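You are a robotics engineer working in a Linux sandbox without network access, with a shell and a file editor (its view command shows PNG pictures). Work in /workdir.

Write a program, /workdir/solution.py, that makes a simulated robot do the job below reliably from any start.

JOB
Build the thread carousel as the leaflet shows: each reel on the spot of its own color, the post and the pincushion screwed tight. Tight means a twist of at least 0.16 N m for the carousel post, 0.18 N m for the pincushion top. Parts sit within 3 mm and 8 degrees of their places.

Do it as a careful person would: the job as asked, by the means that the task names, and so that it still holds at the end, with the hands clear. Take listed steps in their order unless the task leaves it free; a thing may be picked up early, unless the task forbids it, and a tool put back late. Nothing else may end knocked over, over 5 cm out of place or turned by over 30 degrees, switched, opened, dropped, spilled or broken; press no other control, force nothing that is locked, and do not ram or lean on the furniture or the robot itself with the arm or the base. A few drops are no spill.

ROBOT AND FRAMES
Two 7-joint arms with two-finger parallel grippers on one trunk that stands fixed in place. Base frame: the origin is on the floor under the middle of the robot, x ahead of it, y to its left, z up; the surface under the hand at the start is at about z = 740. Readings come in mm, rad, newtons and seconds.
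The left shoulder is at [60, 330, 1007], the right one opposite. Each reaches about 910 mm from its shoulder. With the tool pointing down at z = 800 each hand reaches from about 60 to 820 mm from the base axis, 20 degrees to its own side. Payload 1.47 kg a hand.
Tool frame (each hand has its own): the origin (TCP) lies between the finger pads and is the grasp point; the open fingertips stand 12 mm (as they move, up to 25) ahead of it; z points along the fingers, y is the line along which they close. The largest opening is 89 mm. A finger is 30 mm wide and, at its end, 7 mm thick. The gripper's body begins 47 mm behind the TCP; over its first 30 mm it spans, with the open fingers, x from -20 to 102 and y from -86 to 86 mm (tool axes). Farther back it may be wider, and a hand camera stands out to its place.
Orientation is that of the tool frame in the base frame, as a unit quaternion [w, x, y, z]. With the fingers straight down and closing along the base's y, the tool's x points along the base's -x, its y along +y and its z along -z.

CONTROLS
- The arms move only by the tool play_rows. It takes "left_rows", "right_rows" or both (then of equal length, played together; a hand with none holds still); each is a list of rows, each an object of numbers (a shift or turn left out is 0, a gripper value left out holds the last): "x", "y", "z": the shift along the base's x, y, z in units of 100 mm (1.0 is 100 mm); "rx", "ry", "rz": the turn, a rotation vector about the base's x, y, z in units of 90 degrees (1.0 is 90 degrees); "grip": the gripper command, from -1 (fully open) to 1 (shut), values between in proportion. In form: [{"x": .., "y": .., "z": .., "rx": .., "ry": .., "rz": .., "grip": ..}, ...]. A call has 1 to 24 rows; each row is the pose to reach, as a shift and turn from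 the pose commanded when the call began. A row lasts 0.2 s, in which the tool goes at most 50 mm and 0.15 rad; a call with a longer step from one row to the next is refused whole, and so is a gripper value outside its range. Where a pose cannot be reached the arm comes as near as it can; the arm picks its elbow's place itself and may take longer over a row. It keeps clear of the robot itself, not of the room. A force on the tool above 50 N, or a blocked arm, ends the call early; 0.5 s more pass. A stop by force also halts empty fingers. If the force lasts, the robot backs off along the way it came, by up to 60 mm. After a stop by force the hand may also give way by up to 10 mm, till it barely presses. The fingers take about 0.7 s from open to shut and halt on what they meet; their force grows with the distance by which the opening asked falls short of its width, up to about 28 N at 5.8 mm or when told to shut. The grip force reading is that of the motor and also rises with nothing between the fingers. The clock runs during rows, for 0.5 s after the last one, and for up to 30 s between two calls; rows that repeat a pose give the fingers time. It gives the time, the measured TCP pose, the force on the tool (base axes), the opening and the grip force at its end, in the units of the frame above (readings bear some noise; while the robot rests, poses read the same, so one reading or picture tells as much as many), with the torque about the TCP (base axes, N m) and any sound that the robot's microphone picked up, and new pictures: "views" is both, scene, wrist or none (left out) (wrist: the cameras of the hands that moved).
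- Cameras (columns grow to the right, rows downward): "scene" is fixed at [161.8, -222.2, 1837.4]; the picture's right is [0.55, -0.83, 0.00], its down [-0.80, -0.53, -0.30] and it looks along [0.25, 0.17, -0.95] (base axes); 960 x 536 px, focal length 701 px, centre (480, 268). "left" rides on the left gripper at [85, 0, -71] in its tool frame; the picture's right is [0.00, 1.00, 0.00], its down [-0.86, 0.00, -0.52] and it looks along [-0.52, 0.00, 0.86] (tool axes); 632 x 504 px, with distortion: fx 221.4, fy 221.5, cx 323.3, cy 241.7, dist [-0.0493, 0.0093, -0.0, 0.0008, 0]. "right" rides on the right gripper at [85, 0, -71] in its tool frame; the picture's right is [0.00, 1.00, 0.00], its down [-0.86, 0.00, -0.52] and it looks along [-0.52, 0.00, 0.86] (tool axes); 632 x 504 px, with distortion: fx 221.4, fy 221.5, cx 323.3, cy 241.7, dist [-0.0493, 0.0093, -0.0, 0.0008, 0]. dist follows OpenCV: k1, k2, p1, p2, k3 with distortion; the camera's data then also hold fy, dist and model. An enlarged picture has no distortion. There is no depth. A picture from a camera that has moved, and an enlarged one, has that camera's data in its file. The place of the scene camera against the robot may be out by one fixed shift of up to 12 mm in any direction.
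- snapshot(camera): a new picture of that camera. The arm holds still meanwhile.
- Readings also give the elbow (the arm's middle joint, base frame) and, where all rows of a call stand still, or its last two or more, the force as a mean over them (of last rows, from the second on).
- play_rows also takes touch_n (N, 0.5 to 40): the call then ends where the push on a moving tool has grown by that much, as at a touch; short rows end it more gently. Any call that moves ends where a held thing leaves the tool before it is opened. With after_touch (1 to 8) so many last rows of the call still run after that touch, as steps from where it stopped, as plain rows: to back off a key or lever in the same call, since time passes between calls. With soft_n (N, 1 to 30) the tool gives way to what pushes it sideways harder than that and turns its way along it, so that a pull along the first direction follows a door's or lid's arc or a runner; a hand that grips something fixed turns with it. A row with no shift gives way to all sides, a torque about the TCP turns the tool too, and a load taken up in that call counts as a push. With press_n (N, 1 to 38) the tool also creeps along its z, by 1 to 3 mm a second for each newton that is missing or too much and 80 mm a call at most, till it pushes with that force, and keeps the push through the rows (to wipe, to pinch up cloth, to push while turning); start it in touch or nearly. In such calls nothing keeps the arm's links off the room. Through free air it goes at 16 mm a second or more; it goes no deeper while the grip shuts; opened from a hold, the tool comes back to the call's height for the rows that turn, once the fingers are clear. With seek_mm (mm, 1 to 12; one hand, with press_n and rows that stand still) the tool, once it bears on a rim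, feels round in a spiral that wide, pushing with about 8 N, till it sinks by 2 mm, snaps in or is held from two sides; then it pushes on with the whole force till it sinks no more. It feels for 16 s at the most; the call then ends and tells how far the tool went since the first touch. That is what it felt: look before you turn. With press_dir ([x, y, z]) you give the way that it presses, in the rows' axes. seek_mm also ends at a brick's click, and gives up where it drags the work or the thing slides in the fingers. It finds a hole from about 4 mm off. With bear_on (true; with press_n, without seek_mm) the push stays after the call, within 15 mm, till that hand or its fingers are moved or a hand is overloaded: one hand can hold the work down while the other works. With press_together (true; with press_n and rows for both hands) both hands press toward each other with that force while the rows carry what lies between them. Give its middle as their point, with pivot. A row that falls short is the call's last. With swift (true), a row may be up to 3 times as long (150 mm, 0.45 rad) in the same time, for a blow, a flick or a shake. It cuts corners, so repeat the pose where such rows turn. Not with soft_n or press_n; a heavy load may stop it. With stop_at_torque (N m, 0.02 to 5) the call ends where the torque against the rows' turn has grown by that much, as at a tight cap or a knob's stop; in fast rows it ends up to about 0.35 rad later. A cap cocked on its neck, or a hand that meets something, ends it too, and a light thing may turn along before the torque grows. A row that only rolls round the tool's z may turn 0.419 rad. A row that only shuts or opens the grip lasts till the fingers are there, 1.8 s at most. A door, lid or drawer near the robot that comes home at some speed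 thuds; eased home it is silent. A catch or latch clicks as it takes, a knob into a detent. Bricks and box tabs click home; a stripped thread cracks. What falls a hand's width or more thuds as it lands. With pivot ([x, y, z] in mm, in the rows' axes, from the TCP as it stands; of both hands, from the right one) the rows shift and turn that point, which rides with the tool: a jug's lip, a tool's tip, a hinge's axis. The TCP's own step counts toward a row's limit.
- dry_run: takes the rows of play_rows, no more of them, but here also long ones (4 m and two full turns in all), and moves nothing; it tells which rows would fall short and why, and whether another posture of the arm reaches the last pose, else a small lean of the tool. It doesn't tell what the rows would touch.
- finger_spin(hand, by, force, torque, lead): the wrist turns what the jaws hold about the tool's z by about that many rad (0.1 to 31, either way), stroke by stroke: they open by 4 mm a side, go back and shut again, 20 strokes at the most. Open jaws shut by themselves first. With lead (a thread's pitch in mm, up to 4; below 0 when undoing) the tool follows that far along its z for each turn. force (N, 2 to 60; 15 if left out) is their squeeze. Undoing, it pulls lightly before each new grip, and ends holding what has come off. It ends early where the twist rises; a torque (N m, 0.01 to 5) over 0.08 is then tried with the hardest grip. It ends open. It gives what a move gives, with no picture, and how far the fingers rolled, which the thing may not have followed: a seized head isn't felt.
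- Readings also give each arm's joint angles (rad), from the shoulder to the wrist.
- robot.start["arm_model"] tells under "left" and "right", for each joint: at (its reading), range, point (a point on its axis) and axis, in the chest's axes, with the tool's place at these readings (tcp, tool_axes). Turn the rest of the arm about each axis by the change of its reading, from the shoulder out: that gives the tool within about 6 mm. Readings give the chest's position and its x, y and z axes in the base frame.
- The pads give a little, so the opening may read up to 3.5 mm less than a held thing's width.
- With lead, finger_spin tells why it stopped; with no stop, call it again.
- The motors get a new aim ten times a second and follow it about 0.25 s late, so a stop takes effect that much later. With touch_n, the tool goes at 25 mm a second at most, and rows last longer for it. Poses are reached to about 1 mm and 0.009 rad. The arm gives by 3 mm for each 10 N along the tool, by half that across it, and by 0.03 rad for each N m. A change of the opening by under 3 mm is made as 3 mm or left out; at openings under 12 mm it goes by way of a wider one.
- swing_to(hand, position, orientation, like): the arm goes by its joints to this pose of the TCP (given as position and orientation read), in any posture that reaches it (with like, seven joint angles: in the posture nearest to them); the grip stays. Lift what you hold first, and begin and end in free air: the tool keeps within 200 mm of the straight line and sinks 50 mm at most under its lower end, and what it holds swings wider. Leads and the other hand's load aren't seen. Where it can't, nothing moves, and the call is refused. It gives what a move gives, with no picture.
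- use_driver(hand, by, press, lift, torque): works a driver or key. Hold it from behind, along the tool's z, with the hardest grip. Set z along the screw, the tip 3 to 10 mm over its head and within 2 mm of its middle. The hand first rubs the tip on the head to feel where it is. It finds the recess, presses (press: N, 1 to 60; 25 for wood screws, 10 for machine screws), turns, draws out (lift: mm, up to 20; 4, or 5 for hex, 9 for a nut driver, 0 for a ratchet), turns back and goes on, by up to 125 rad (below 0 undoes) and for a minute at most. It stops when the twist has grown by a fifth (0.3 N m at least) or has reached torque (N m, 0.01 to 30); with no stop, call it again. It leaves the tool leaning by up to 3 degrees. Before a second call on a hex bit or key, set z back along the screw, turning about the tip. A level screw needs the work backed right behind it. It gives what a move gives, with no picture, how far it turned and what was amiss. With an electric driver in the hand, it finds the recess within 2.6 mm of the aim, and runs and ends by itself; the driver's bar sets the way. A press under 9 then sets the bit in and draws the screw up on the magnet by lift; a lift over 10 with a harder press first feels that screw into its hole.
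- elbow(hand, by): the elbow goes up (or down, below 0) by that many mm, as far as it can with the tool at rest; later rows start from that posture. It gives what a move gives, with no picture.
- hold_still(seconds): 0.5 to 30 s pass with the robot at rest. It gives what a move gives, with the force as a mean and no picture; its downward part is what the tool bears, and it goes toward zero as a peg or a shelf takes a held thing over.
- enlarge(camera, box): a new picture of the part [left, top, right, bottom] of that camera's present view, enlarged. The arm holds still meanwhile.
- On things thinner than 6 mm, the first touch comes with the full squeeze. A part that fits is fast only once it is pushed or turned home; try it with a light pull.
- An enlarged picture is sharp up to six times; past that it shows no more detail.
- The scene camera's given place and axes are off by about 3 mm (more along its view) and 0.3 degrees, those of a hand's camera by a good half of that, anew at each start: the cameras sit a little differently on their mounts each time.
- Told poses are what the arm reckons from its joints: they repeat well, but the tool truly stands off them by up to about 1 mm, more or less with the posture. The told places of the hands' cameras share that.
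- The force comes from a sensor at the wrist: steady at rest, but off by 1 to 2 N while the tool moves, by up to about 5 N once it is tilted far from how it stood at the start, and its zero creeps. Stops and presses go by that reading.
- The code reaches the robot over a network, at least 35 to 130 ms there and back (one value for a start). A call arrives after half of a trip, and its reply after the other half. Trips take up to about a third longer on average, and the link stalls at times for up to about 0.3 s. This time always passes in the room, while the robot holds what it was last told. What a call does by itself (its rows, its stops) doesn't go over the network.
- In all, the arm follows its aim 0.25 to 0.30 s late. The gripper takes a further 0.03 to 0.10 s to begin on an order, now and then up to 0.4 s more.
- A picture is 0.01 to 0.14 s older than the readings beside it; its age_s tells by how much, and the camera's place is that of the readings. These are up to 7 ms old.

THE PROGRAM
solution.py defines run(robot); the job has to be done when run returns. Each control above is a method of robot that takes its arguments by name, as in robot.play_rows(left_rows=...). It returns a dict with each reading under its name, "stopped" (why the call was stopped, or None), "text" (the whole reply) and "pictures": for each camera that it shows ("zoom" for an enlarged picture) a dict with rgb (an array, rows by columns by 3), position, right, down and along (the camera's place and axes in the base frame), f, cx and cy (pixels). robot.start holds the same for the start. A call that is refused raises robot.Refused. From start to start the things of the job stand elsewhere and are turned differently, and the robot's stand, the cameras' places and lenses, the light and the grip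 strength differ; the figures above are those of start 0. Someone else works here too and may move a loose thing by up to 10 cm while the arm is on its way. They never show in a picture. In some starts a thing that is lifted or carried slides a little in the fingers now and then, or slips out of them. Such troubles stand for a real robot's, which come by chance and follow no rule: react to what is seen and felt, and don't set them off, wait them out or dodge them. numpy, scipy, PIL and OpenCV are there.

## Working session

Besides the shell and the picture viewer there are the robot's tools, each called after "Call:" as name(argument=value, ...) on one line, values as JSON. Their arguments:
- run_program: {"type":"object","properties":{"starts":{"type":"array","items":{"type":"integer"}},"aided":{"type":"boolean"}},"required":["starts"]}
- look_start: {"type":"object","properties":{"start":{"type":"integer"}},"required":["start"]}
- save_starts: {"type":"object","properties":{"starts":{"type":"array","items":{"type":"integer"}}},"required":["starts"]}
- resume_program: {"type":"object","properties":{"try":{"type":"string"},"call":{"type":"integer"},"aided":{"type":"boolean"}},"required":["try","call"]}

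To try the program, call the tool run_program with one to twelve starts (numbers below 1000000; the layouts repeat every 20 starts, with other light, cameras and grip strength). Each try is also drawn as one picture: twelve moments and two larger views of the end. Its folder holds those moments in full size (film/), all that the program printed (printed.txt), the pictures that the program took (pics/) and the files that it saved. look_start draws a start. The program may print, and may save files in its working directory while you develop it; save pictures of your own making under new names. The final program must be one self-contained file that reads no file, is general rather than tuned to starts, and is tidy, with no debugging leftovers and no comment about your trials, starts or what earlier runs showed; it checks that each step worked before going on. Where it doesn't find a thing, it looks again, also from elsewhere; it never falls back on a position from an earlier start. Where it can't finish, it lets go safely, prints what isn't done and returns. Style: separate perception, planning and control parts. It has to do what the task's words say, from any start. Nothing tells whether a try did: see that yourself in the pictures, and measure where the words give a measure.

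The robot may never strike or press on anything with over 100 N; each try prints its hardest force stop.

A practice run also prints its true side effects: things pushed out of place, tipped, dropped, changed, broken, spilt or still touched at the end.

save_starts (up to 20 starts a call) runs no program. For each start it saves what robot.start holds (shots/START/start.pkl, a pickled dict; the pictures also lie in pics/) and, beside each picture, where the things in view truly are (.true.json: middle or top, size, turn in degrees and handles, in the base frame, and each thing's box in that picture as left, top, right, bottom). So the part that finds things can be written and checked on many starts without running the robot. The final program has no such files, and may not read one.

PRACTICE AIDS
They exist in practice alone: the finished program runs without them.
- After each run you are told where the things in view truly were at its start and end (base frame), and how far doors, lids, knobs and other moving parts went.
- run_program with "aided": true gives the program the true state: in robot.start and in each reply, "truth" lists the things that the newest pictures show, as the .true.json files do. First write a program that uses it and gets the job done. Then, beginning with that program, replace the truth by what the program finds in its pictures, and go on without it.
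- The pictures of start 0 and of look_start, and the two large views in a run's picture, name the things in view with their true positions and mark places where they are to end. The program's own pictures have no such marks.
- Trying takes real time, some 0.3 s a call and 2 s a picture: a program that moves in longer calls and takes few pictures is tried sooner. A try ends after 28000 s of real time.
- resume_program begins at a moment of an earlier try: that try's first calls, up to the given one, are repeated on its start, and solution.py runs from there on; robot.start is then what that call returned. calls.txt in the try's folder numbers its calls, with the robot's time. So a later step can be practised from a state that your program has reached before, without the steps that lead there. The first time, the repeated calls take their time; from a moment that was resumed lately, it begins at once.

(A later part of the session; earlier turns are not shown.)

```bash
cd /workdir; grep -v '^ *$' runs/013_start0/printed.txt | head -50; cat runs/013_start0/calls.txt | head; wc -l src/*.py dev/hooks.py; cat dev/hooks.py; cat dev/build.sh dev/resume.sh
```

```text
e 1546, in run
    job.prepare()
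    ~~~~~~~~~~~^^
  File "solution.py", line 1509, in prepare
    self.bench.take_stock([view for hand in self.hands for view in self.engage(hand).survey()])
                                                                   ~~~~~~~~~~~~~~~~~~~~~~~~^^
  File "solution.py", line 1263, in survey
    views += [self.arm.enlarge(box) for box in SURVEY_BOXES]
              ~~~~~~~~~~~~~~~~^^^^^
  File "solution.py", line 1556, in _saving
    view = _enlarge(self, box)
  File "solution.py", line 1198, in enlarge
    picture = self.call("enlarge", camera=self.side, box=[float(edge) for edge in box])["pictures"]["zoom"]
              ~~~~~~~~~^^^^^^^^^^^^^^^^^^^^^^^^^^^^^^^^^^^^^^^^^^^^^^^^^^^^^^^^^^^^^^^^
  File "solution.py", line 1570, in _calling
    if extra: print("   !", reply["time_s"], extra)
                            ~~~~~^^^^^^^^^^
KeyError: 'time_s'
1 2.4 s swing_to
2 5.0 s swing_to
3 6.5 s play_rows
4 6.6 s enlarge
   12 src/00_head.py
   80 src/10_geometry.py
  104 src/15_shapes.py
  192 src/20_parts.py
  246 src/30_vision.py
  169 src/40_finding.py
  106 src/45_bench.py
   60 src/50_stance.py
  138 src/55_plan.py
  105 src/60_arm.py
  270 src/70_skills.py
   65 src/80_job.py
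   54 dev/hooks.py
 1601 total


# ---- dev hooks ----
import base64, io, pickle, time, traceback
np.set_printoptions(precision=2, suppress=True, linewidth=200)
_count = [0]; _robot = [None]; _job = [None]
_enlarge = Arm.enlarge
def _saving(self, box):
    view = _enlarge(self, box)
    d = dict(self.reading["pictures"]["zoom"]); rgb = d.pop("rgb")
    d.update(tcp=self.pose[:3, 3], R=self.pose[:3, :3], gap=self.gap, q=self.read("joint angles"), side=self.side,
             time=self.reading["time_s"], correction=self.camera.correction, table=self.camera.table_colour)
    if _job[0]: d["things"] = [(t.kind.name, t.colour, t.pose, type(t.carrier).__name__) for t in _job[0].bench.things]
    view.name = f"v{_count[0]:03d}"; _count[0] += 1
    cv2.imwrite(view.name + ".jpg", np.asarray(rgb)[..., ::-1], [cv2.IMWRITE_JPEG_QUALITY, 96])
    pickle.dump(d, open(view.name + ".pkl", "wb"))
    return view
Arm.enlarge = _saving
_call = Arm.call
def _calling(self, control, **arguments):
    reply = _call(self, control, **arguments)
    extra = {k: v for k, v in reply.items() if not k.startswith(("left", "right", "chest")) and k not in ("text", "pictures", "truth", "stopped", "time_s")}
    if extra: print("   !", reply["time_s"], extra)
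    if reply["stopped"] and "as much as was asked" not in reply["stopped"]: print("   ! stop", reply["time_s"], reply["stopped"][:200])
    return reply
Arm.call = _calling
_init = Job.__init__
def _initing(self, robot): _init(self, robot); _job[0] = self
Job.__init__ = _initing
_CLASSES = {c.__name__: c for c in (Job, Hand, Arm, Planner, Bench, Thing, Step, Leaflet, Shoulder, Camera)}
class _P(pickle.Pickler):
    def persistent_id(self, o):
        if isinstance(o, Kind): return ("kind", o.name)
        if o is _robot[0]: return ("robot", "")
        if isinstance(o, type) and o.__name__ in _CLASSES: return ("class", o.__name__)
        if isinstance(o, np.ndarray) and o.dtype == np.uint8 and o.ndim == 3: return ("rgb", o.shape)
class _U(pickle.Unpickler):
    def persistent_load(self, p):
        return {"kind": lambda: next(k for k in KIT if k.name == p[1]), "robot": lambda: _robot[0], "class": lambda: _CLASSES[p[1]], "rgb": lambda: np.zeros(p[1], np.uint8)}[p[0]]()
def checkpoint(job, step):
    now = max(h.arm.reading["time_s"] for h in job.hands)
    print(f"STEP {job.steps.index(step) if False else [s is step for s in job.steps].index(True)} {step} t={now}")
    with open(f"state_{now:.1f}.pkl", "wb") as f: _P(f).dump(job)
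_run = run
def run(robot):
    _robot[0] = robot
    try:
        if "RESUME" in globals():
            job = _job[0] = _U(io.BytesIO(base64.b64decode(RESUME))).load(); job.build()
        else:
            _run(robot)
    except Exception:
        print(traceback.format_exc()[-900:])
    print(" " * 3000)
#!/bin/bash
# build.sh [extra files...] : dev build with hooks;  build.sh final : clean build
cd /workdir
if [ "$1" = final ]; then cat src/*.py > solution.py; else cat src/*.py "$@" dev/hooks.py > solution.py; fi
python -m py_compile solution.py && wc -l solution.py
#!/bin/bash
# resume.sh RUN TIME : builds a solution that goes on from that checkpoint; prints the call number
cd /workdir
echo "RESUME = '$(base64 -w0 runs/$1/state_$2.pkl)'" > tmp/resume.py
dev/build.sh tmp/resume.py
grep " $2 s" runs/$1/calls.txt
```

```bash
cd /workdir; cat src/00_head.py src/10_geometry.py src/15_shapes.py src/20_parts.py
```

```text
import math
from dataclasses import dataclass
from functools import cached_property, partial
from itertools import combinations

import cv2
import numpy as np
from scipy.optimize import least_squares, linear_sum_assignment
from scipy.spatial import cKDTree
from scipy.spatial.transform import Rotation


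# =============================================================================
# Geometry. Poses are 4 x 4 matrices; lengths are in mm, angles in rad.
# =============================================================================

X, Y, Z = np.eye(3)
DEG = math.pi / 180


def unit(v):
    return v / np.maximum(np.linalg.norm(v, axis=-1, keepdims=True), 1e-12)


def wrap(angle):
    return (angle + math.pi) % math.tau - math.pi


def heading(angle):
    return np.array([math.cos(angle), math.sin(angle), 0.0])


def azimuth(v):
    return math.atan2(v[1], v[0])


def rotation(vector):
    return cv2.Rodrigues(np.asarray(vector, float))[0]


def rotation_vector(matrix):
    return Rotation.from_matrix(matrix).as_rotvec()


def turn_between(a, b):
    """The smallest rotation vector that takes the direction a to the direction b."""
    axis = np.cross(a, b)
    return unit(axis) * math.atan2(np.linalg.norm(axis), np.dot(a, b))


def make_pose(position=(0, 0, 0), axes=np.eye(3)):
    pose = np.eye(4)
    pose[:3, :3], pose[:3, 3] = axes, position
    return pose


def upright(position, yaw=0.0):
    return make_pose(position, rotation(yaw * Z))


def inverse(pose):
    return make_pose(-pose[:3, :3].T @ pose[:3, 3], pose[:3, :3].T)


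def transform(pose, points):
    return np.asarray(points, float) @ pose[:3, :3].T + pose[:3, 3]


def shifted(pose, shift):
    return make_pose(pose[:3, 3] + shift, pose[:3, :3])


def turned(pose, vector, centre):
    """The pose after a turn by a rotation vector about a point."""
    turn = rotation(vector)
    return make_pose(centre + turn @ (pose[:3, 3] - centre), turn @ pose[:3, :3])


def lean(pose):
    """The angle between a pose's z axis and the vertical."""
    return math.acos(np.clip(pose[2, 2], -1, 1))


def flat_distance(a, b):
    return math.hypot(a[0] - b[0], a[1] - b[1])




def difference(start, goal):
    """The shift and the rotation vector that lead from one pose to another."""
    return goal[:3, 3] - start[:3, 3], rotation_vector(goal[:3, :3] @ start[:3, :3].T)
class Lathe:
    """A body of revolution about a line parallel to z.

    Its profile runs from the bottom to the top. A row is (radius, height, material of the face
    that leads on to the next row). Rows listed in `smooth` show no crease, only an outline.
    """

    def __init__(self, profile, smooth=(), at=(0.0, 0.0)):
        self.r, self.z = np.array([row[:2] for row in profile], float).T
        self.materials = [row[2] for row in profile[:-1]]
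        self.at = np.array([at[0], at[1], 0.0])
        self.smooth = smooth
        steps = np.column_stack([np.diff(self.r), np.diff(self.z)])
        self.lengths = np.linalg.norm(steps, axis=1)
        self.normals = unit(steps[:, ::-1] * [1, -1])
        self.levels = np.linspace(self.z.min(), self.z.max(), 400)
        self.radii = np.zeros_like(self.levels)
        for i in np.flatnonzero(steps[:, 1] > 0):
            between = np.interp(self.levels, self.z[i:i + 2], self.r[i:i + 2], left=0, right=0)
            self.radii = np.maximum(self.radii, between)

    @staticmethod
    def _around(radius, spacing):
        count = max(6, int(math.tau * radius / spacing))
        angles = (np.arange(count) + 0.37) * math.tau / count
        return np.column_stack([np.cos(angles), np.sin(angles), np.zeros(count)])

    def _along(self, face, spacing):
        count = max(1, round(self.lengths[face] / spacing))
        share = (np.arange(count) + 0.5) / count
        return (np.interp(share, (0, 1), values[face:face + 2]) for values in (self.r, self.z))

    def _normal(self, face, outward):
        radial, axial = self.normals[np.clip(face, 0, len(self.normals) - 1)]
        return radial * outward + axial * Z

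    def faces(self, spacing):
        """Yields (material, points, normals, area of each point) for rings that cover the surface."""
        for face, material in enumerate(self.materials):
            radii, heights = self._along(face, spacing)
            for radius, height in zip(radii, heights):
                outward = self._around(radius, spacing)
                area = math.tau * radius * self.lengths[face] / (len(radii) * len(outward))
                yield material, self.at + radius * outward + height * Z, self._normal(face, outward), area

    def edges(self, eye, spacing):
        """Yields (points, tangents) along the creases and outlines that face the eye."""
        for i in np.flatnonzero(self.r > 0):
            outward = self._around(self.r[i], spacing)
            ring = self.at + self.r[i] * outward + self.z[i] * Z
            below, above = ((self._normal(face, outward) * (eye - ring)).sum(1) > 0 for face in (i - 1, i))
            seen = below != above if i in self.smooth else below | above
            yield ring[seen], np.cross(Z, outward[seen])
        offset = eye - self.at
        for face in np.flatnonzero((self.normals[:, 0] > 0.05) & (self.lengths > 0.8 * spacing)):
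            radial, axial = self.normals[face]
            cosine = (self.r[face] - axial / radial * (offset[2] - self.z[face])) / (math.hypot(*offset[:2]) + 1e-6)
            if abs(cosine) < 1:
                radii, heights = self._along(face, spacing)
                for side in (-1, 1):
                    outward = heading(azimuth(offset) + side * math.acos(cosine))
                    line = self.at + np.outer(radii, outward) + np.outer(heights, Z)
                    yield line, np.tile(radial * Z - axial * outward, (len(line), 1))

    def hides(self, points, eye, slack=0.25):
        """Which of the points lie behind this body, as seen from the eye."""
        hidden = np.zeros(len(points), bool)
        if self.levels[-1] - self.levels[0] <= 2 * slack:
            return hidden
        rays, start = unit(eye - points), points - self.at
        flat = np.maximum((rays[:, :2] ** 2).sum(1), 1e-9)
        nearest = -(start[:, :2] * rays[:, :2]).sum(1) / flat
        miss = ((start[:, :2] + nearest[:, None] * rays[:, :2]) ** 2).sum(1)
        half = np.sqrt(np.maximum(self.r.max() ** 2 - miss, 0) / flat)
        rise = np.where(np.abs(rays[:, 2]) < 1e-6, 1e-6, rays[:, 2])
        low, high = np.sort([(self.levels[0] + slack - start[:, 2]) / rise,
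                             (self.levels[-1] - slack - start[:, 2]) / rise], axis=0)
        enter = np.maximum(np.maximum(nearest - half, low), 0)
        leave = np.minimum(nearest + half, high)
        crossing = np.flatnonzero(leave > enter)
        if len(crossing):
            depth = np.linspace(enter[crossing], leave[crossing], 24).T
            path = start[crossing, None] + depth[..., None] * rays[crossing, None]
            radius = np.minimum(np.interp(path[..., 2] - slack, self.levels, self.radii),
                                np.interp(path[..., 2] + slack, self.levels, self.radii))
            hidden[crossing] = (np.hypot(path[..., 0], path[..., 1]) < radius - slack).any(1)
        return hidden


def box_distances(points, boxes):
    """Distance of each point from each axis-aligned box, given as (low corner, high corner)."""
    outside = np.maximum(boxes[:, 0] - points[:, None], points[:, None] - boxes[:, 1])
    return np.linalg.norm(np.maximum(outside, 0), axis=2) + np.minimum(outside.max(2), 0)


def boxes_hide(points, eye, boxes):
    """Which of the points lie behind any of the boxes, as seen from the eye."""
    rays = points - eye
    rays = np.where(np.abs(rays) < 1e-9, 1e-9, rays)[:, None]
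    low, high = (boxes[:, 0] - eye) / rays, (boxes[:, 1] - eye) / rays
    enter, leave = np.minimum(low, high).max(2), np.maximum(low, high).min(2)
    return ((enter < leave) & (enter < 1) & (leave > 0)).any(1)


# =============================================================================
# The kit, the leaflet's plan, and the hand
# =============================================================================

class Kind:
    """A sort of part. Its origin is the middle of its foot, its z axis points up when it is mounted.

    marks    patches by which it is first noticed: (materials, radius, height)
    grip     (width between the pads, height of the fingertips) when it is taken from above
    waist    (width, height) at which it is taken when it lies on its side
    leans    angles of its axis from the vertical at which it can rest, other than upright
    repeats  how often its looks repeat in one turn about its axis; 0 if it is round
    """

    def __init__(self, name, solids, marks, grip=None, waist=None, leans=(), repeats=0):
        self.name, self.solids, self.marks = name, solids, marks
        self.grip, self.waist, self.repeats = grip, waist, repeats
        self.leans = [angle * DEG for angle in leans]
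        self.radius = solids[0].r.max()
        self.height = max(solid.z.max() for solid in solids)
        self.size = math.hypot(self.radius, self.height / 2)
        self.middle = self.height / 2 * Z
        rings = [ring for solid in solids for ring in solid.faces(self.size / 6) if ring[0]]
        counts = [len(ring[1]) for ring in rings]
        self.skin_materials = np.repeat([ring[0] for ring in rings], counts)
        self.skin_points = np.vstack([ring[1] for ring in rings])
        self.skin_normals = np.vstack([ring[2] for ring in rings])
        self.skin_areas = np.repeat([ring[3] for ring in rings], counts)
        self.hull = np.vstack([ring[1] for solid in solids for ring in solid.faces(6)])

    def hides(self, points, eye):
        return np.any([solid.hides(points, eye) for solid in self.solids], axis=0)

    def resting(self, place, tip=0.0, yaw=0.0):
        """The pose with the middle over the place, resting at its height, the axis tipped toward the yaw."""
        axes = rotation(yaw * Z) @ rotation(tip * Y)
        lowest = min((solid.z * math.cos(tip) - (solid.r + np.linalg.norm(solid.at)) * math.sin(tip)).min()
                     for solid in self.solids)
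        return make_pose(place - (axes @ self.middle) * [1, 1, 0] - lowest * Z, axes)


def spool(bore, rim, core, flange, height, material, winding):
    return Lathe([(0, 0, "bore"), (bore, 0, material), (rim, 0, material), (rim, flange, material),
                  (core, flange, winding), (core, height - flange, material), (rim, height - flange, material),
                  (rim, height, material), (bore, height, "bore"), (0, height)],
                 smooth=(3, 4, 5, 6) if winding == material else (3, 5))


def peg(radius, foot, shoulder, tip, top, material, at=(0, 0)):
    return Lathe([(radius, foot, material), (radius, shoulder, material), (tip, top, material), (0, top)], (1,), at)


TABLE_LEVEL = 740.0
COLOURS = ("teal", "blue", "purple", "pink", "red", "orange", "yellow", "green")
BASE_TOP, STUD_TOP, BASE_PEG_TOP, SPOT_RADIUS = 24.0, 38.0, 60.0, 21.4
TIER_TOP, TIER_PEG_TOP, POST_SHOULDER = 7.0, 21.0, 86.0
SPOTS = [74.0 * heading(k * math.tau / 8) + BASE_TOP * Z for k in range(8)]
TIER_PEGS = [45.0 * heading(k * math.tau / 6) + TIER_TOP * Z for k in range(6)]

BASE = Kind("base",
            [Lathe([(0, 0, None), (100.5, 0, "wood"), (102.5, 2, "wood"), (102.5, 22, "wood"),
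                    (100.7, BASE_TOP, "wood"), (51, BASE_TOP, "wood"), (0, BASE_TOP)], smooth=(1, 2, 3, 4, 5)),
             peg(3.75, BASE_TOP, 37, 3, STUD_TOP, None)]
            + [peg(3, BASE_TOP, 57, 1.5, BASE_PEG_TOP, None, spot) for spot in SPOTS]
            + [Lathe([(SPOT_RADIUS, BASE_TOP, None), (0, BASE_TOP)], at=spot) for spot in SPOTS],
            marks=[(("wood",) + COLOURS, 95, BASE_TOP)], repeats=8)
POST = Kind("post",
            [Lathe([(0, 0, "bore"), (4.5, 0, "wood"), (18.3, 0, "wood"), (19, 0.8, "wood"), (19, 15.8, "wood"),
                    (18.2, 16.5, "wood"), (15, 16.5, "wood"), (15, 22.3, "wood"), (11.2, 29, "wood"),
                    (13.5, 52, "wood"), (11.1, 73.4, "wood"), (14.9, 79.7, "wood"), (14.9, 85.7, "wood"),
                    (4, 85.7, None), (4, 159, None), (3, 160, None), (0, 160)], smooth=(2, 5, 6, 7, 8, 9, 14))],
            marks=[(("wood",), 16, 25)], grip=(8, 118), waist=(27, 51), leans=(93.4,))
REEL = Kind("reel", [spool(3.55, 16, 15, 4, 46, "beech", "thread")],
            marks=[(("beech",), 14, 46), (COLOURS, 12, 25)], grip=(32, 22), waist=(32, 33), leans=(90,))
TIER = Kind("upper tier",
            [Lathe([(0, 0, "bore"), (4.5, 0, "wood"), (60, 0, "wood"), (60, 6.2, "wood"), (59.2, TIER_TOP, "wood"),
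                    (15, TIER_TOP, "wood"), (15, 21.3, "wood"), (14.3, 22, "wood"), (4.9, 22, "bore"), (0, 22)],
                   smooth=(4, 7))]
            + [peg(2.4, TIER_TOP, 18.5, 1.1, TIER_PEG_TOP, None, place) for place in TIER_PEGS],
            marks=[(("wood",), 55, TIER_TOP)], grip=(30, 9.5), repeats=6)
BLACK_BOBBIN, WHITE_BOBBIN = (Kind(f"{shade} bobbin", [spool(2.95, 10.5, 9.5, 1, 12, shade, shade)],
                                   marks=[((shade,), 9, 12), (("bore",), 3, 12)], grip=(21, 2), waist=(21, 6), leans=(90,))
                              for shade in ("black", "white"))
THIMBLE = Kind("thimble",
               [Lathe([(0, 0, None), (9.7, 0, "brass"), (9.7, 2, "brass"), (9, 3.3, "brass"), (8, 19, "brass"),
                       (5, 22, "brass"), (0, 22)], smooth=(2, 3, 5))],
               marks=[(("brass",), 7, 14)], grip=(18, 5), waist=(18, 11), leans=(95.5,))
RIBBON = Kind("ribbon roll", [spool(4.55, 26, 25, 1.5, 20, "white", "ribbon")],
              marks=[(("bore",), 4.5, 20), (("ribbon",), 10, 20)], grip=(52, 9), waist=(52, 10), leans=(90,))
TAPE = Kind("tape measure",
            [Lathe([(0, 0, "bore"), (4.55, 0, "yellow"), (23.3, 0, "yellow"), (24, 0.8, "yellow"), (24, 19.2, "yellow"),
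                    (23.3, 20, "yellow"), (4.9, 20, "bore"), (0, 20)], smooth=(2, 4))],
            marks=[(("yellow",), 21, 20)], grip=(48, 5), waist=(48, 10), leans=(90,))
PINCUSHION = Kind("pincushion",
                  [Lathe([(0, 0, "wood"), (15.6, 0, "wood"), (15.6, 16, "red"), (25.1, 23.1, "red"), (26.8, 33.9, "red"),
                          (21, 45.3, "red"), (10.3, 49, None), (0, 49)], smooth=(2, 3, 4, 5, 6))],
                  marks=[(("red",), 22, 36)], grip=(53.6, 22), waist=(53.6, 32), leans=(68,))
KIT = {BASE: 1, TIER: 1, POST: 1, PINCUSHION: 1, TAPE: 1, RIBBON: 1, REEL: 8, THIMBLE: 2, BLACK_BOBBIN: 2,
       WHITE_BOBBIN: 2}


class Thing:
    """One part and where it is: in the room, or on the part that carries it."""

    def __init__(self, kind, pose, colour=None, carrier=None):
        self.kind, self.local, self.colour, self.carrier = kind, pose, colour, carrier

    def __str__(self):
        return f"{self.colour} {self.kind.name}" if self.colour else self.kind.name

    @property
    def pose(self):
        return self.carrier.pose @ self.local if self.carrier else self.local

    @pose.setter
    def pose(self, pose):
        self.local = inverse(self.carrier.pose) @ pose if self.carrier else pose

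    @property
    def middle(self):
        return transform(self.pose, self.kind.middle)

    @property
    def standing(self):
        return lean(self.pose) < 25 * DEG

    def hull(self):
        return transform(self.pose, self.kind.hull)

    def covers(self, points):
        """Which of the points lie in or close to the cylinder that holds it."""
        local = transform(inverse(self.pose), points) - self.kind.middle
        return ((np.hypot(local[..., 0], local[..., 1]) < self.kind.radius + 5)
                & (np.abs(local[..., 2]) < self.kind.height / 2 + (25 if self.standing else 5)))

    def hides(self, points, eye):
        into = inverse(self.pose)
        return self.kind.hides(transform(into, points), transform(into, eye))


@dataclass
class Step:
    """A step of the leaflet: the part, where it sits on its carrier, and how far the peg or rod reaches above that."""
    kind: Kind
    carrier: Kind
    place: np.ndarray
    depth: float
    colour: str = None
    twist: float = 0.0
    part: Thing = None

    def __str__(self):
        return f"{self.colour} {self.kind.name}" if self.colour else self.kind.name


def leaflet_steps(spot_colours):
    """The steps in the leaflet's order. The tier's pegs are counted anticlockwise from the teal spot's side."""
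    teal = rotation(azimuth(SPOTS[spot_colours.index("teal")]) * Z)
    on_tier = ((BLACK_BOBBIN, 2), (BLACK_BOBBIN, 5), (WHITE_BOBBIN, 1), (WHITE_BOBBIN, 4), (THIMBLE, 0), (THIMBLE, 3))
    stack = POST_SHOULDER + np.cumsum([0, TIER.height, RIBBON.height, TAPE.height])
    tier, ribbon, tape, top = (Step(kind, POST, upright(height * Z), POST.height - height)
                               for kind, height in zip((TIER, RIBBON, TAPE, PINCUSHION), stack))
    top.twist = 0.18
    return ([Step(POST, BASE, make_pose(BASE_TOP * Z, teal), STUD_TOP - BASE_TOP, twist=0.16)]
            + [Step(REEL, BASE, upright(SPOTS[spot_colours.index(colour)]), BASE_PEG_TOP - BASE_TOP, colour)
               for colour in ("blue", "teal", "green", "yellow", "orange", "red", "pink", "purple")]
            + [tier] + [Step(kind, TIER, upright(TIER_PEGS[peg]), TIER_PEG_TOP - TIER_TOP) for kind, peg in on_tier]
            + [ribbon, tape, top])


FULL_GAP = 88.8
TOOL_DOWN = np.diag([-1.0, 1.0, -1.0])
HAND_BODY = [((-27, -53, -100), (27, 53, -46)), ((-38, -50, -185), (38, 50, -100)),
             ((-61, -18, -122), (-30, 18, -80)), ((-55, -55, -300), (55, 55, -185))]
HAND_CAMERA = [((74, -24, -103), (113, 24, -60)), ((35, -10, -130), (85, 10, -86))]


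def fingertip(gap):
    """How far the fingertips stand ahead of the TCP: they swing on 55 mm links."""
    return math.sqrt(55 ** 2 - (gap / 2 - 8.9) ** 2) - 30


def hand_boxes(gap, camera=True):
    """The hand as boxes in the tool frame."""
    tip, boxes = fingertip(gap), []
    for half_width, inner, outer, front, back in ((15, 0, 7, 0, 45), (9, 7, 14, 11, 45), (15, 0, 23, 38, 62),
                                                  (7, 0, 36, 52, 72), (7, 0, 50, 66, 100)):
        boxes += [((-half_width, gap / 2 + inner, tip - back), (half_width, gap / 2 + outer, tip - front)),
                  ((-half_width, -gap / 2 - outer, tip - back), (half_width, -gap / 2 - inner, tip - front))]
    return np.array(boxes + HAND_BODY + (HAND_CAMERA if camera else []), float)
```

```bash
cd /workdir; sed -i 's/if extra: print("   !", reply\["time_s"\], extra)/if extra and control != "enlarge": print("   !", reply.get("time_s"), extra)/; s/if reply\["stopped"\] and "as much/if reply.get("stopped") and "as much/' dev/hooks.py; cat src/30_vision.py src/40_finding.py
```

```text
# =============================================================================
# Perception: pictures, and the fitting of known shapes to them
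# =============================================================================

# Colours relative to the table's: (red less green, green less blue, each over the sum of the three;
# their spreads; least and greatest brightness).
MATERIALS = {
    "table": (0.0, 0.0, 0.015, 0.015, 0.65, 1.5),
    "wood": (0.15, 0.04, 0.035, 0.025, 0.3, 0.8),
    "beech": (0.06, 0.09, 0.02, 0.025, 0.6, 1.3),
    "brass": (0.02, 0.06, 0.018, 0.022, 0.45, 1.1),
    "black": (0.0, -0.01, 0.025, 0.025, 0.0, 0.42),
    "white": (-0.007, -0.012, 0.015, 0.015, 1.05, 3.0),
    "ribbon": (0.11, -0.04, 0.035, 0.025, 0.4, 0.9),
    "bore": (0.05, 0.05, 0.3, 0.3, 0.0, 0.6),
    "teal": (-0.13, -0.01, 0.04, 0.03, 0.25, 0.75),
    "blue": (-0.05, -0.15, 0.03, 0.04, 0.25, 0.8),
    "purple": (0.07, -0.14, 0.03, 0.04, 0.25, 0.75),
    "pink": (0.14, -0.05, 0.035, 0.025, 0.5, 1.2),
    "red": (0.29, 0.01, 0.06, 0.025, 0.22, 0.7),
    "orange": (0.20, 0.11, 0.04, 0.03, 0.35, 0.9),
    "yellow": (0.07, 0.21, 0.025, 0.05, 0.35, 1.0),
    "green": (-0.10, 0.11, 0.035, 0.035, 0.2, 0.7),
}


def colour_features(colours):
    total = colours.sum(-1)
    return ((colours[..., 0] - colours[..., 1]) / (total + 0.05),
            (colours[..., 1] - colours[..., 2]) / (total + 0.05), total / 3)


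def colour_misfit(features, material):
    """Squared distance, in spreads, of colours from a material."""
    if material == "thread":
        return np.min([colour_misfit(features, colour) for colour in COLOURS], axis=0)
    redness, yellowness, brightness = features
    red, yellow, red_spread, yellow_spread, least, greatest = MATERIALS[material]
    beyond = np.maximum(np.maximum(least - brightness, brightness - greatest), 0)
    return ((redness - red) / red_spread) ** 2 + ((yellowness - yellow) / yellow_spread) ** 2 + (beyond / 0.08) ** 2


def sample(image, pixels):
    """Bilinear samples of an image at an array of (column, row) pairs."""
    grid = np.atleast_2d(pixels).astype(np.float32)
    grid = grid[None] if grid.ndim == 2 else grid
    found = cv2.remap(image, grid[..., 0], grid[..., 1], cv2.INTER_LINEAR, borderMode=cv2.BORDER_REPLICATE)
    return found.reshape(pixels.shape[:-1] + image.shape[2:])


class Camera:
    """What has been learnt of a hand's camera: how it truly sits, and how it renders the table's colour."""

    def __init__(self):
        self.correction = np.eye(4)
        self.table_colour = np.full(3, 150.0)


class View:
    """An enlarged picture from a hand's camera, which is free of distortion."""

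    def __init__(self, picture, camera, tool, gap):
        self.camera, self.tool, self.gap = camera, tool, gap
        self.told = camera_pose(picture)
        self.rgb = np.asarray(picture["rgb"], np.uint8)
        self.focal = picture["f"]
        self.centre = np.array([picture["cx"], picture["cy"]]) - 0.5
        self._directions = {}

    @property
    def pose(self):
        return self.told @ self.camera.correction

    @property
    def eye(self):
        return self.pose[:3, 3]

    @cached_property
    def image(self):
        """The colours relative to the table's, freed of broad light and shade."""
        image = cv2.GaussianBlur(self.rgb.astype(np.float32), (0, 0), 1.0) / self.camera.table_colour.astype(np.float32)
        features = colour_features(image[4::8, 4::8])
        bare = (colour_misfit(features, "table") < 4).astype(np.float32)
        spread = 40 * self.focal / (self.eye[2] - TABLE_LEVEL) / 8
        light, share = (cv2.GaussianBlur(layer, (0, 0), spread, borderType=cv2.BORDER_CONSTANT)
                        for layer in (bare * features[2], bare))
        return image / cv2.resize((light + 0.03) / (share + 0.03), image.shape[1::-1])[..., None]

    def project(self, points):
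        local = transform(inverse(self.pose), points)
        return local[..., :2] / np.maximum(local[..., 2:], 1e-3) * self.focal + self.centre

    def rays(self, pixels):
        flat = (pixels - self.centre) / self.focal
        return unit(np.column_stack([flat, np.ones(len(flat))])) @ self.pose[:3, :3].T

    def scale(self, point):
        """Pixels to the mm at a point."""
        return self.focal / max(transform(inverse(self.pose), point)[2], 1.0)

    def frames(self, points):
        pixels = self.project(points)
        return ((pixels > 4) & (pixels < np.array(self.rgb.shape[1::-1]) - 5)).all(-1)

    def shows(self, points, others=()):
        """Which of the points lie in the picture, hidden neither by the hand nor by the other things."""
        into = inverse(self.tool)
        boxes = hand_boxes(self.gap, camera=False)
        boxes[:, 0, ::2] -= 1
        boxes[:, 1, ::2] += 1
        shown = self.frames(points) & ~boxes_hide(transform(into, points), transform(into, self.eye), boxes)
        for other in others:
            shown &= ~other.hides(points, self.eye)
        return shown

    def edge_directions(self, blur):
        """For each pixel the doubled angle of its gradient, as a vector whose length is 1 on a clear edge."""
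        blur = 2 ** (round(2 * math.log2(max(blur, 1.0))) / 2)
        if blur not in self._directions:
            soft = cv2.GaussianBlur(np.log(self.image + 0.2), (0, 0), blur)
            down, across = np.gradient(soft, axis=(0, 1))
            xx, yy, xy = (across * across).sum(2), (down * down).sum(2), (across * down).sum(2)
            self._directions[blur] = np.dstack([xx - yy, 2 * xy]) / (xx + yy + (0.05 / blur) ** 2)[..., None]
        return self._directions[blur]

    def nearest_edges(self, pixels, normals, reach):
        """How far along each normal the likeliest edge lies, in pixels, and its contrast."""
        steps = np.arange(-reach - 1, reach + 1.01, 0.5)
        colours = sample(self.image, pixels[:, None] + steps[:, None] * normals[:, None])
        slope = np.linalg.norm(colours[:, 2:] - colours[:, :-2], axis=2)
        before, here, after = slope[:, :-2], slope[:, 1:-1], slope[:, 2:]
        merit = np.where((here > before) & (here >= after), here * np.exp(-0.5 * (steps[2:-2] / (0.6 * reach)) ** 2), 0)
        best = np.arange(len(pixels)), merit.argmax(1)
        bend = np.minimum(before[best] - 2 * here[best] + after[best], -1e-9)
        offsets = steps[2:-2][best[1]] + np.clip(0.25 * (before[best] - after[best]) / bend, -0.25, 0.25)
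        return offsets, np.where(merit[best] > 0, here[best] / (colours[:, 2:-2][best].mean(1) + 0.2), 0)


def camera_pose(picture):
    left, _, right = np.linalg.svd(np.column_stack([picture["right"], picture["down"], picture["along"]]))
    return make_pose(picture["position"], left @ right)


def outline(view, kind, pose, others, spacing):
    """The points of a part's edges that a view shows, with their pixels and their normals in the picture."""
    eye = transform(inverse(pose), view.eye)
    pieces = [piece for solid in kind.solids for piece in solid.edges(eye, spacing)]
    points, tangents = (np.vstack(column) for column in zip(*pieces))
    shown = ~kind.hides(points, eye)
    points, tangents = transform(pose, points[shown]), tangents[shown] @ pose[:3, :3].T
    shown = view.shows(points, others)
    points, tangents = points[shown], tangents[shown]
    pixels = view.project(points)
    along = unit(view.project(points + 0.01 * tangents) - pixels)
    return points, pixels, along[:, ::-1] * [1, -1]


def skin(view, kind, pose, others=()):
    """The points of a part's surface that a view shows, with their materials and their areas in the picture."""
    eye = transform(inverse(pose), view.eye)
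    facing = (kind.skin_normals * unit(eye - kind.skin_points)).sum(1)
    points = transform(pose, kind.skin_points)
    shown = (facing > 0.15) & ~kind.hides(kind.skin_points, eye) & view.shows(points, others)
    return points[shown], kind.skin_materials[shown], (facing * kind.skin_areas)[shown]


def colour_match(view, points, materials, areas):
    """The share of a surface that has its proper colours. The points may come for several poses at once."""
    if not len(materials):
        return np.zeros(points.shape[:-2])
    colours = sample(view.image, view.project(points))
    match = np.zeros(points.shape[:-1])
    for material in set(materials):
        chosen = materials == material
        match[..., chosen] = 1 / (1 + (colour_misfit(colour_features(colours[..., chosen, :]), material) / 4) ** 2)
    return match @ areas / areas.sum()


def search(view, kind, poses, shifts, step, others=()):
    """The pose and shift, of those given, at which edges and colours agree best; and how well they do."""
    best, best_merit = poses[0], -math.inf
    for pose in poses:
        points, _, normals = outline(view, kind, pose, others, max(kind.size / 9, 2 * step))
        if len(points) < 12:
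            continue
        field_ = view.edge_directions(0.6 * step * view.scale(transform(pose, kind.middle)))
        doubled = np.column_stack([normals[:, 0] ** 2 - normals[:, 1] ** 2, 2 * normals[:, 0] * normals[:, 1]])
        merits = (sample(field_, view.project(points + shifts[:, None])) * doubled).sum(2).mean(1)
        leaders = np.argsort(-merits)[:40]
        points, materials, areas = skin(view, kind, pose, others)
        merits = merits[leaders] + 0.5 * colour_match(view, points + shifts[leaders, None], materials, areas)
        if merits.max() > best_merit:
            best, best_merit = shifted(pose, shifts[leaders[merits.argmax()]]), merits.max()
    return best, best_merit


def grid(reach, step, first=X, second=Y):
    ticks = np.arange(-round(reach / step), round(reach / step) + 1) * step
    return (ticks[:, None, None] * first + ticks[:, None] * second).reshape(-1, 3)


@dataclass
class Fit:
    """A part's pose as fitted to a view; the shares of its edges and of its colours that were found."""
    pose: np.ndarray
    edges: float = 0.0
    colours: float = 0.0

    @property
    def quality(self):
        return self.edges * math.sqrt(self.colours)


def refine(view, kind, pose, spreads, slack, others=(), axes=np.eye(3)):
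    """Moves a pose, which may be off by `slack`, onto the edges in a view.

    `spreads` tell how far it may shift along the given axes and turn about them.
    """
    scale = view.scale(transform(pose, kind.middle))
    spacing = max(kind.size / 22, 4 / scale)
    stiffness, moved = np.diag(1 / np.square(spreads)), np.zeros(6)
    for reach in np.geomspace(max(slack * scale, 3.0), 2.5, 5):
        points, pixels, normals = outline(view, kind, pose, others, spacing)
        if len(points) < 12:
            return Fit(pose)
        offsets, contrast = view.nearest_edges(pixels, normals, reach)
        middle = transform(pose, kind.middle)
        pulls = np.column_stack([((view.project(points + 0.01 * axis) - pixels) * normals).sum(1) * 100
                                 for axis in axes.T])
        jacobian = np.hstack([pulls, np.cross((points - middle) @ axes, pulls)])
        trust, change = 0.3 * np.clip(contrast / 0.08 - 0.15, 0, 1), np.zeros(6)
        for _ in range(6):
            weights = trust / (1 + ((offsets - jacobian @ change) / (0.35 * reach)) ** 2) ** 2
            change = np.linalg.solve(jacobian.T @ (jacobian * weights[:, None]) + stiffness,
                                     jacobian.T @ (weights * offsets) - stiffness @ moved)
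        moved += change
        pose = shifted(turned(pose, axes @ change[3:], middle), axes @ change[:3])
    _, pixels, normals = outline(view, kind, pose, others, spacing)
    if len(pixels) < 12:
        return Fit(pose)
    tolerance = max(0.9, 0.25 * scale)
    offsets, contrast = view.nearest_edges(pixels, normals, 3 * tolerance)
    found = (np.abs(offsets) < tolerance) * np.clip(contrast / 0.03 - 0.5, 0, 1)
    return Fit(pose, found.mean(), float(colour_match(view, *skin(view, kind, pose, others))))




# =============================================================================
# Perception: finding the leaflet and the parts
# =============================================================================

CELL = 15.0
TABLE_CELLS = np.array([(x, y, 0) for x in np.arange(165, 850, CELL) for y in np.arange(-720, 721, CELL)])
GOOD_FIT, SURE_FIT = 0.35, 0.6


def table_colour(views, level):
    cells = TABLE_CELLS[(np.abs(TABLE_CELLS[:, :2] - (430, 0)) < (180, 620)).all(1)] + level * Z
    return np.median(np.vstack([sample(view.rgb, view.project(cells))[view.frames(cells)] for view in views]), axis=0)


def triangulate(first, second):
    """The places of the features that two views share."""
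    (keys, looks), (other_keys, other_looks) = (
        cv2.SIFT_create(1500).detectAndCompute(cv2.cvtColor(view.rgb, cv2.COLOR_RGB2GRAY), None) for view in (first, second))
    if min(len(keys), len(other_keys)) < 10:
        return np.zeros((0, 3))
    matches = [best for best, next_best in cv2.BFMatcher().knnMatch(looks, other_looks, k=2)
               if best.distance < 0.8 * next_best.distance]
    rays = first.rays(np.reshape([keys[match.queryIdx].pt for match in matches], (-1, 2)))
    other_rays = second.rays(np.reshape([other_keys[match.trainIdx].pt for match in matches], (-1, 2)))
    normals, baseline = np.cross(rays, other_rays), second.eye - first.eye
    depths = (np.cross(baseline, other_rays) * normals).sum(1) / ((normals ** 2).sum(1) + 1e-12)
    return (first.eye + depths[:, None] * rays)[(np.abs(unit(normals) @ baseline) < 2) & (depths > 80) & (depths < 700)]


class Leaflet:
    """The leaflet on its stand: a leaning sheet whose x axis runs along its foot and whose y axis runs up it."""

    WIDTH, HEIGHT, BLANK_BORDER = 425.0, 320.0, 15.0

    def __init__(self, points, level):
        centre = points.mean(0)
        normal = np.linalg.svd(points - centre, full_matrices=False)[2][2]
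        normal *= np.sign(normal[2])
        across = unit(np.cross(Z, normal))
        up = np.cross(normal, across)
        left, right = np.percentile((points - centre) @ across, (1, 99))
        seen = (right - left) / 2 + self.BLANK_BORDER
        half = max(seen, self.WIDTH - seen)
        foot = centre + across * (left + right) / 2 + up * (level - centre[2]) / up[2]
        self.pose = make_pose(foot, np.column_stack([across, up, normal]))
        self.box = np.array([[(-seen, 0, -6), (seen, self.HEIGHT, -2)]])
        sheet = np.meshgrid(np.linspace(-half, half, 48), np.linspace(0, self.HEIGHT, 40), [0.0])
        self.points = transform(self.pose, np.stack(sheet, -1).reshape(-1, 3))

    @classmethod
    def find(cls, views, level):
        """The leaflet as the largest leaning plane of printed features, or None."""
        pairs = [pair for pair in combinations(views, 2)
                 if 30 < np.linalg.norm(pair[0].eye - pair[1].eye) < 130 and pair[0].camera is pair[1].camera]
        points = np.vstack([triangulate(*pair) for pair in pairs] + [np.zeros((0, 3))])
        points = points[(points[:, 2] > level + 8) & (points[:, 2] < level + cls.HEIGHT)]
        best = points[:0]
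        for trio in np.random.default_rng(0).choice(points, (400, 3)) if len(points) else ():
            normal = unit(np.cross(trio[1] - trio[0], trio[2] - trio[0]))
            near = points[np.abs((points - trio[0]) @ normal) < 7]
            if 0.25 < abs(normal[2]) < 0.75 and len(near) > len(best):
                best = near
        return cls(best, level) if len(best) >= 25 else None

    def hull(self):
        return self.points

    def covers(self, points):
        """Which of the points lie behind the sheet."""
        local = transform(inverse(self.pose), points)
        return (np.abs(local[..., 0]) < self.box[0, 1, 0]) & (local[..., 2] < 0)

    def hides(self, points, eye):
        into = inverse(self.pose)
        return boxes_hide(transform(into, points), transform(into, eye), self.box)


def likely_places(view, mark, level, others, count):
    """The places on the table above which a view shows the clearest patches of a mark."""
    materials, radius, height = mark
    coarse = TABLE_CELLS[view.frames(TABLE_CELLS + (level + height) * Z)]
    if not len(coarse):
        return []
    step = radius / 3
    ticks = [np.arange(low - CELL, high + CELL, step) for low, high in zip(coarse.min(0)[:2], coarse.max(0)[:2])]
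    cells = np.stack(np.meshgrid(*ticks, [level + height], indexing="ij"), -1)[:, :, 0]
    features = colour_features(sample(view.image, view.project(cells)))
    misfit = np.min([colour_misfit(features, material) for material in materials], axis=0)
    likeness = 1 / (1 + (misfit / 4) ** 2)
    if materials != ("bore",):
        likeness *= view.frames(cells)
    response = cv2.GaussianBlur(likeness, (0, 0), 1.5) - cv2.GaussianBlur(likeness, (0, 0), 4.0)
    peaks = (response == cv2.dilate(response, np.ones((5, 5)))) & (response > 0.1)
    patches = cells[peaks][np.argsort(-response[peaks])]
    free = view.shows(patches, others)
    for other in others:
        free &= ~other.covers(patches)
    return list(patches[free][:count] - height * Z)


def bare_around(view, thing, level, others):
    """The share of the ring around a thing in which a view shows the bare table."""
    ring = [thing.middle * [1, 1, 0] + level * Z + (thing.kind.size + 8) * heading(angle)
            for angle in np.arange(0, math.tau, 0.15)]
    ring = np.array(ring)[view.shows(np.array(ring), others + [thing])]
    if not len(ring):
        return 0.0
    return (colour_misfit(colour_features(sample(view.image, view.project(ring))), "table") < 9).mean()


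def fit_on_table(view, kind, place, others, tip=0.0, reach=12.0):
    """The best fit of a part that rests near a place on the table, upright or tipped over."""
    step = max(1.0, kind.size / 25)
    if tip:
        yaws, spreads = np.arange(0, math.tau, 2.5 * step / kind.size), (6, 6, 1.5, 0.01, 0.01, 0.2)
    else:
        yaws = np.arange(0, math.tau / kind.repeats, 1.5 * step / kind.size) if kind.repeats else [0.0]
        spreads = (6, 6, 1.5, 0.003, 0.003, 0.1)
    pose, _ = search(view, kind, [kind.resting(place, tip, yaw) for yaw in yaws], grid(reach, step), step, others)
    return refine(view, kind, pose, spreads, 2 * step, others)


def find_parts(views, kind, count, level, others, tips):
    """Up to so many parts of a kind on the table, the surest first. The others are what is already known."""
    found = []
    for view in views:
        sure = [thing for quality, thing in found if quality > SURE_FIT]
        for place in sum((likely_places(view, mark, level, others + sure, count + 1) for mark in kind.marks), []):
            for tip in tips:
                fit = fit_on_table(view, kind, place, others, tip, 0.15 * kind.height + 10 if tip else 0.2 * kind.radius + 8)
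                thing = Thing(kind, fit.pose)
                in_view, bare = view.shows(thing.hull(), others).mean(), bare_around(view, thing, level, others)
                found.append((fit.quality * math.sqrt(in_view) * min(bare / 0.6, 1), thing))
    parts = []
    for quality, thing in sorted(found, key=lambda entry: -entry[0]):
        thing.quality = quality
        if quality > GOOD_FIT and not any(other.covers(thing.middle) for other in parts + others):
            parts.append(thing)
    return parts[:count]


def median_colour(samples):
    return colour_features(np.median(np.vstack(samples), axis=0))


def name_colours(colours, names):
    """Gives each of the colours a name of its own."""
    misfits = np.array([[colour_misfit(colour, name) for name in names] for colour in colours])
    return [names[column] for column in linear_sum_assignment(np.sqrt(misfits))[1]]


def thread_colour(views, reel, others):
    """The colour of a reel's thread, or None if the views show too little of it."""
    samples = []
    for view in views:
        points, materials, areas = skin(view, REEL, reel.pose, others)
        if areas[materials == "thread"].sum() > 120:
            samples.append(sample(view.image, view.project(points[materials == "thread"])))
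    return median_colour(samples) if samples else None


def spot_colours(views, base):
    colours = []
    for spot in SPOTS:
        ring = transform(base.pose, [spot + 13 * heading(angle) for angle in np.arange(0, math.tau, 0.3)])
        colours.append(median_colour([sample(view.image, view.project(ring))[view.shows(ring)] for view in views]))
    return name_colours(colours, COLOURS)
```

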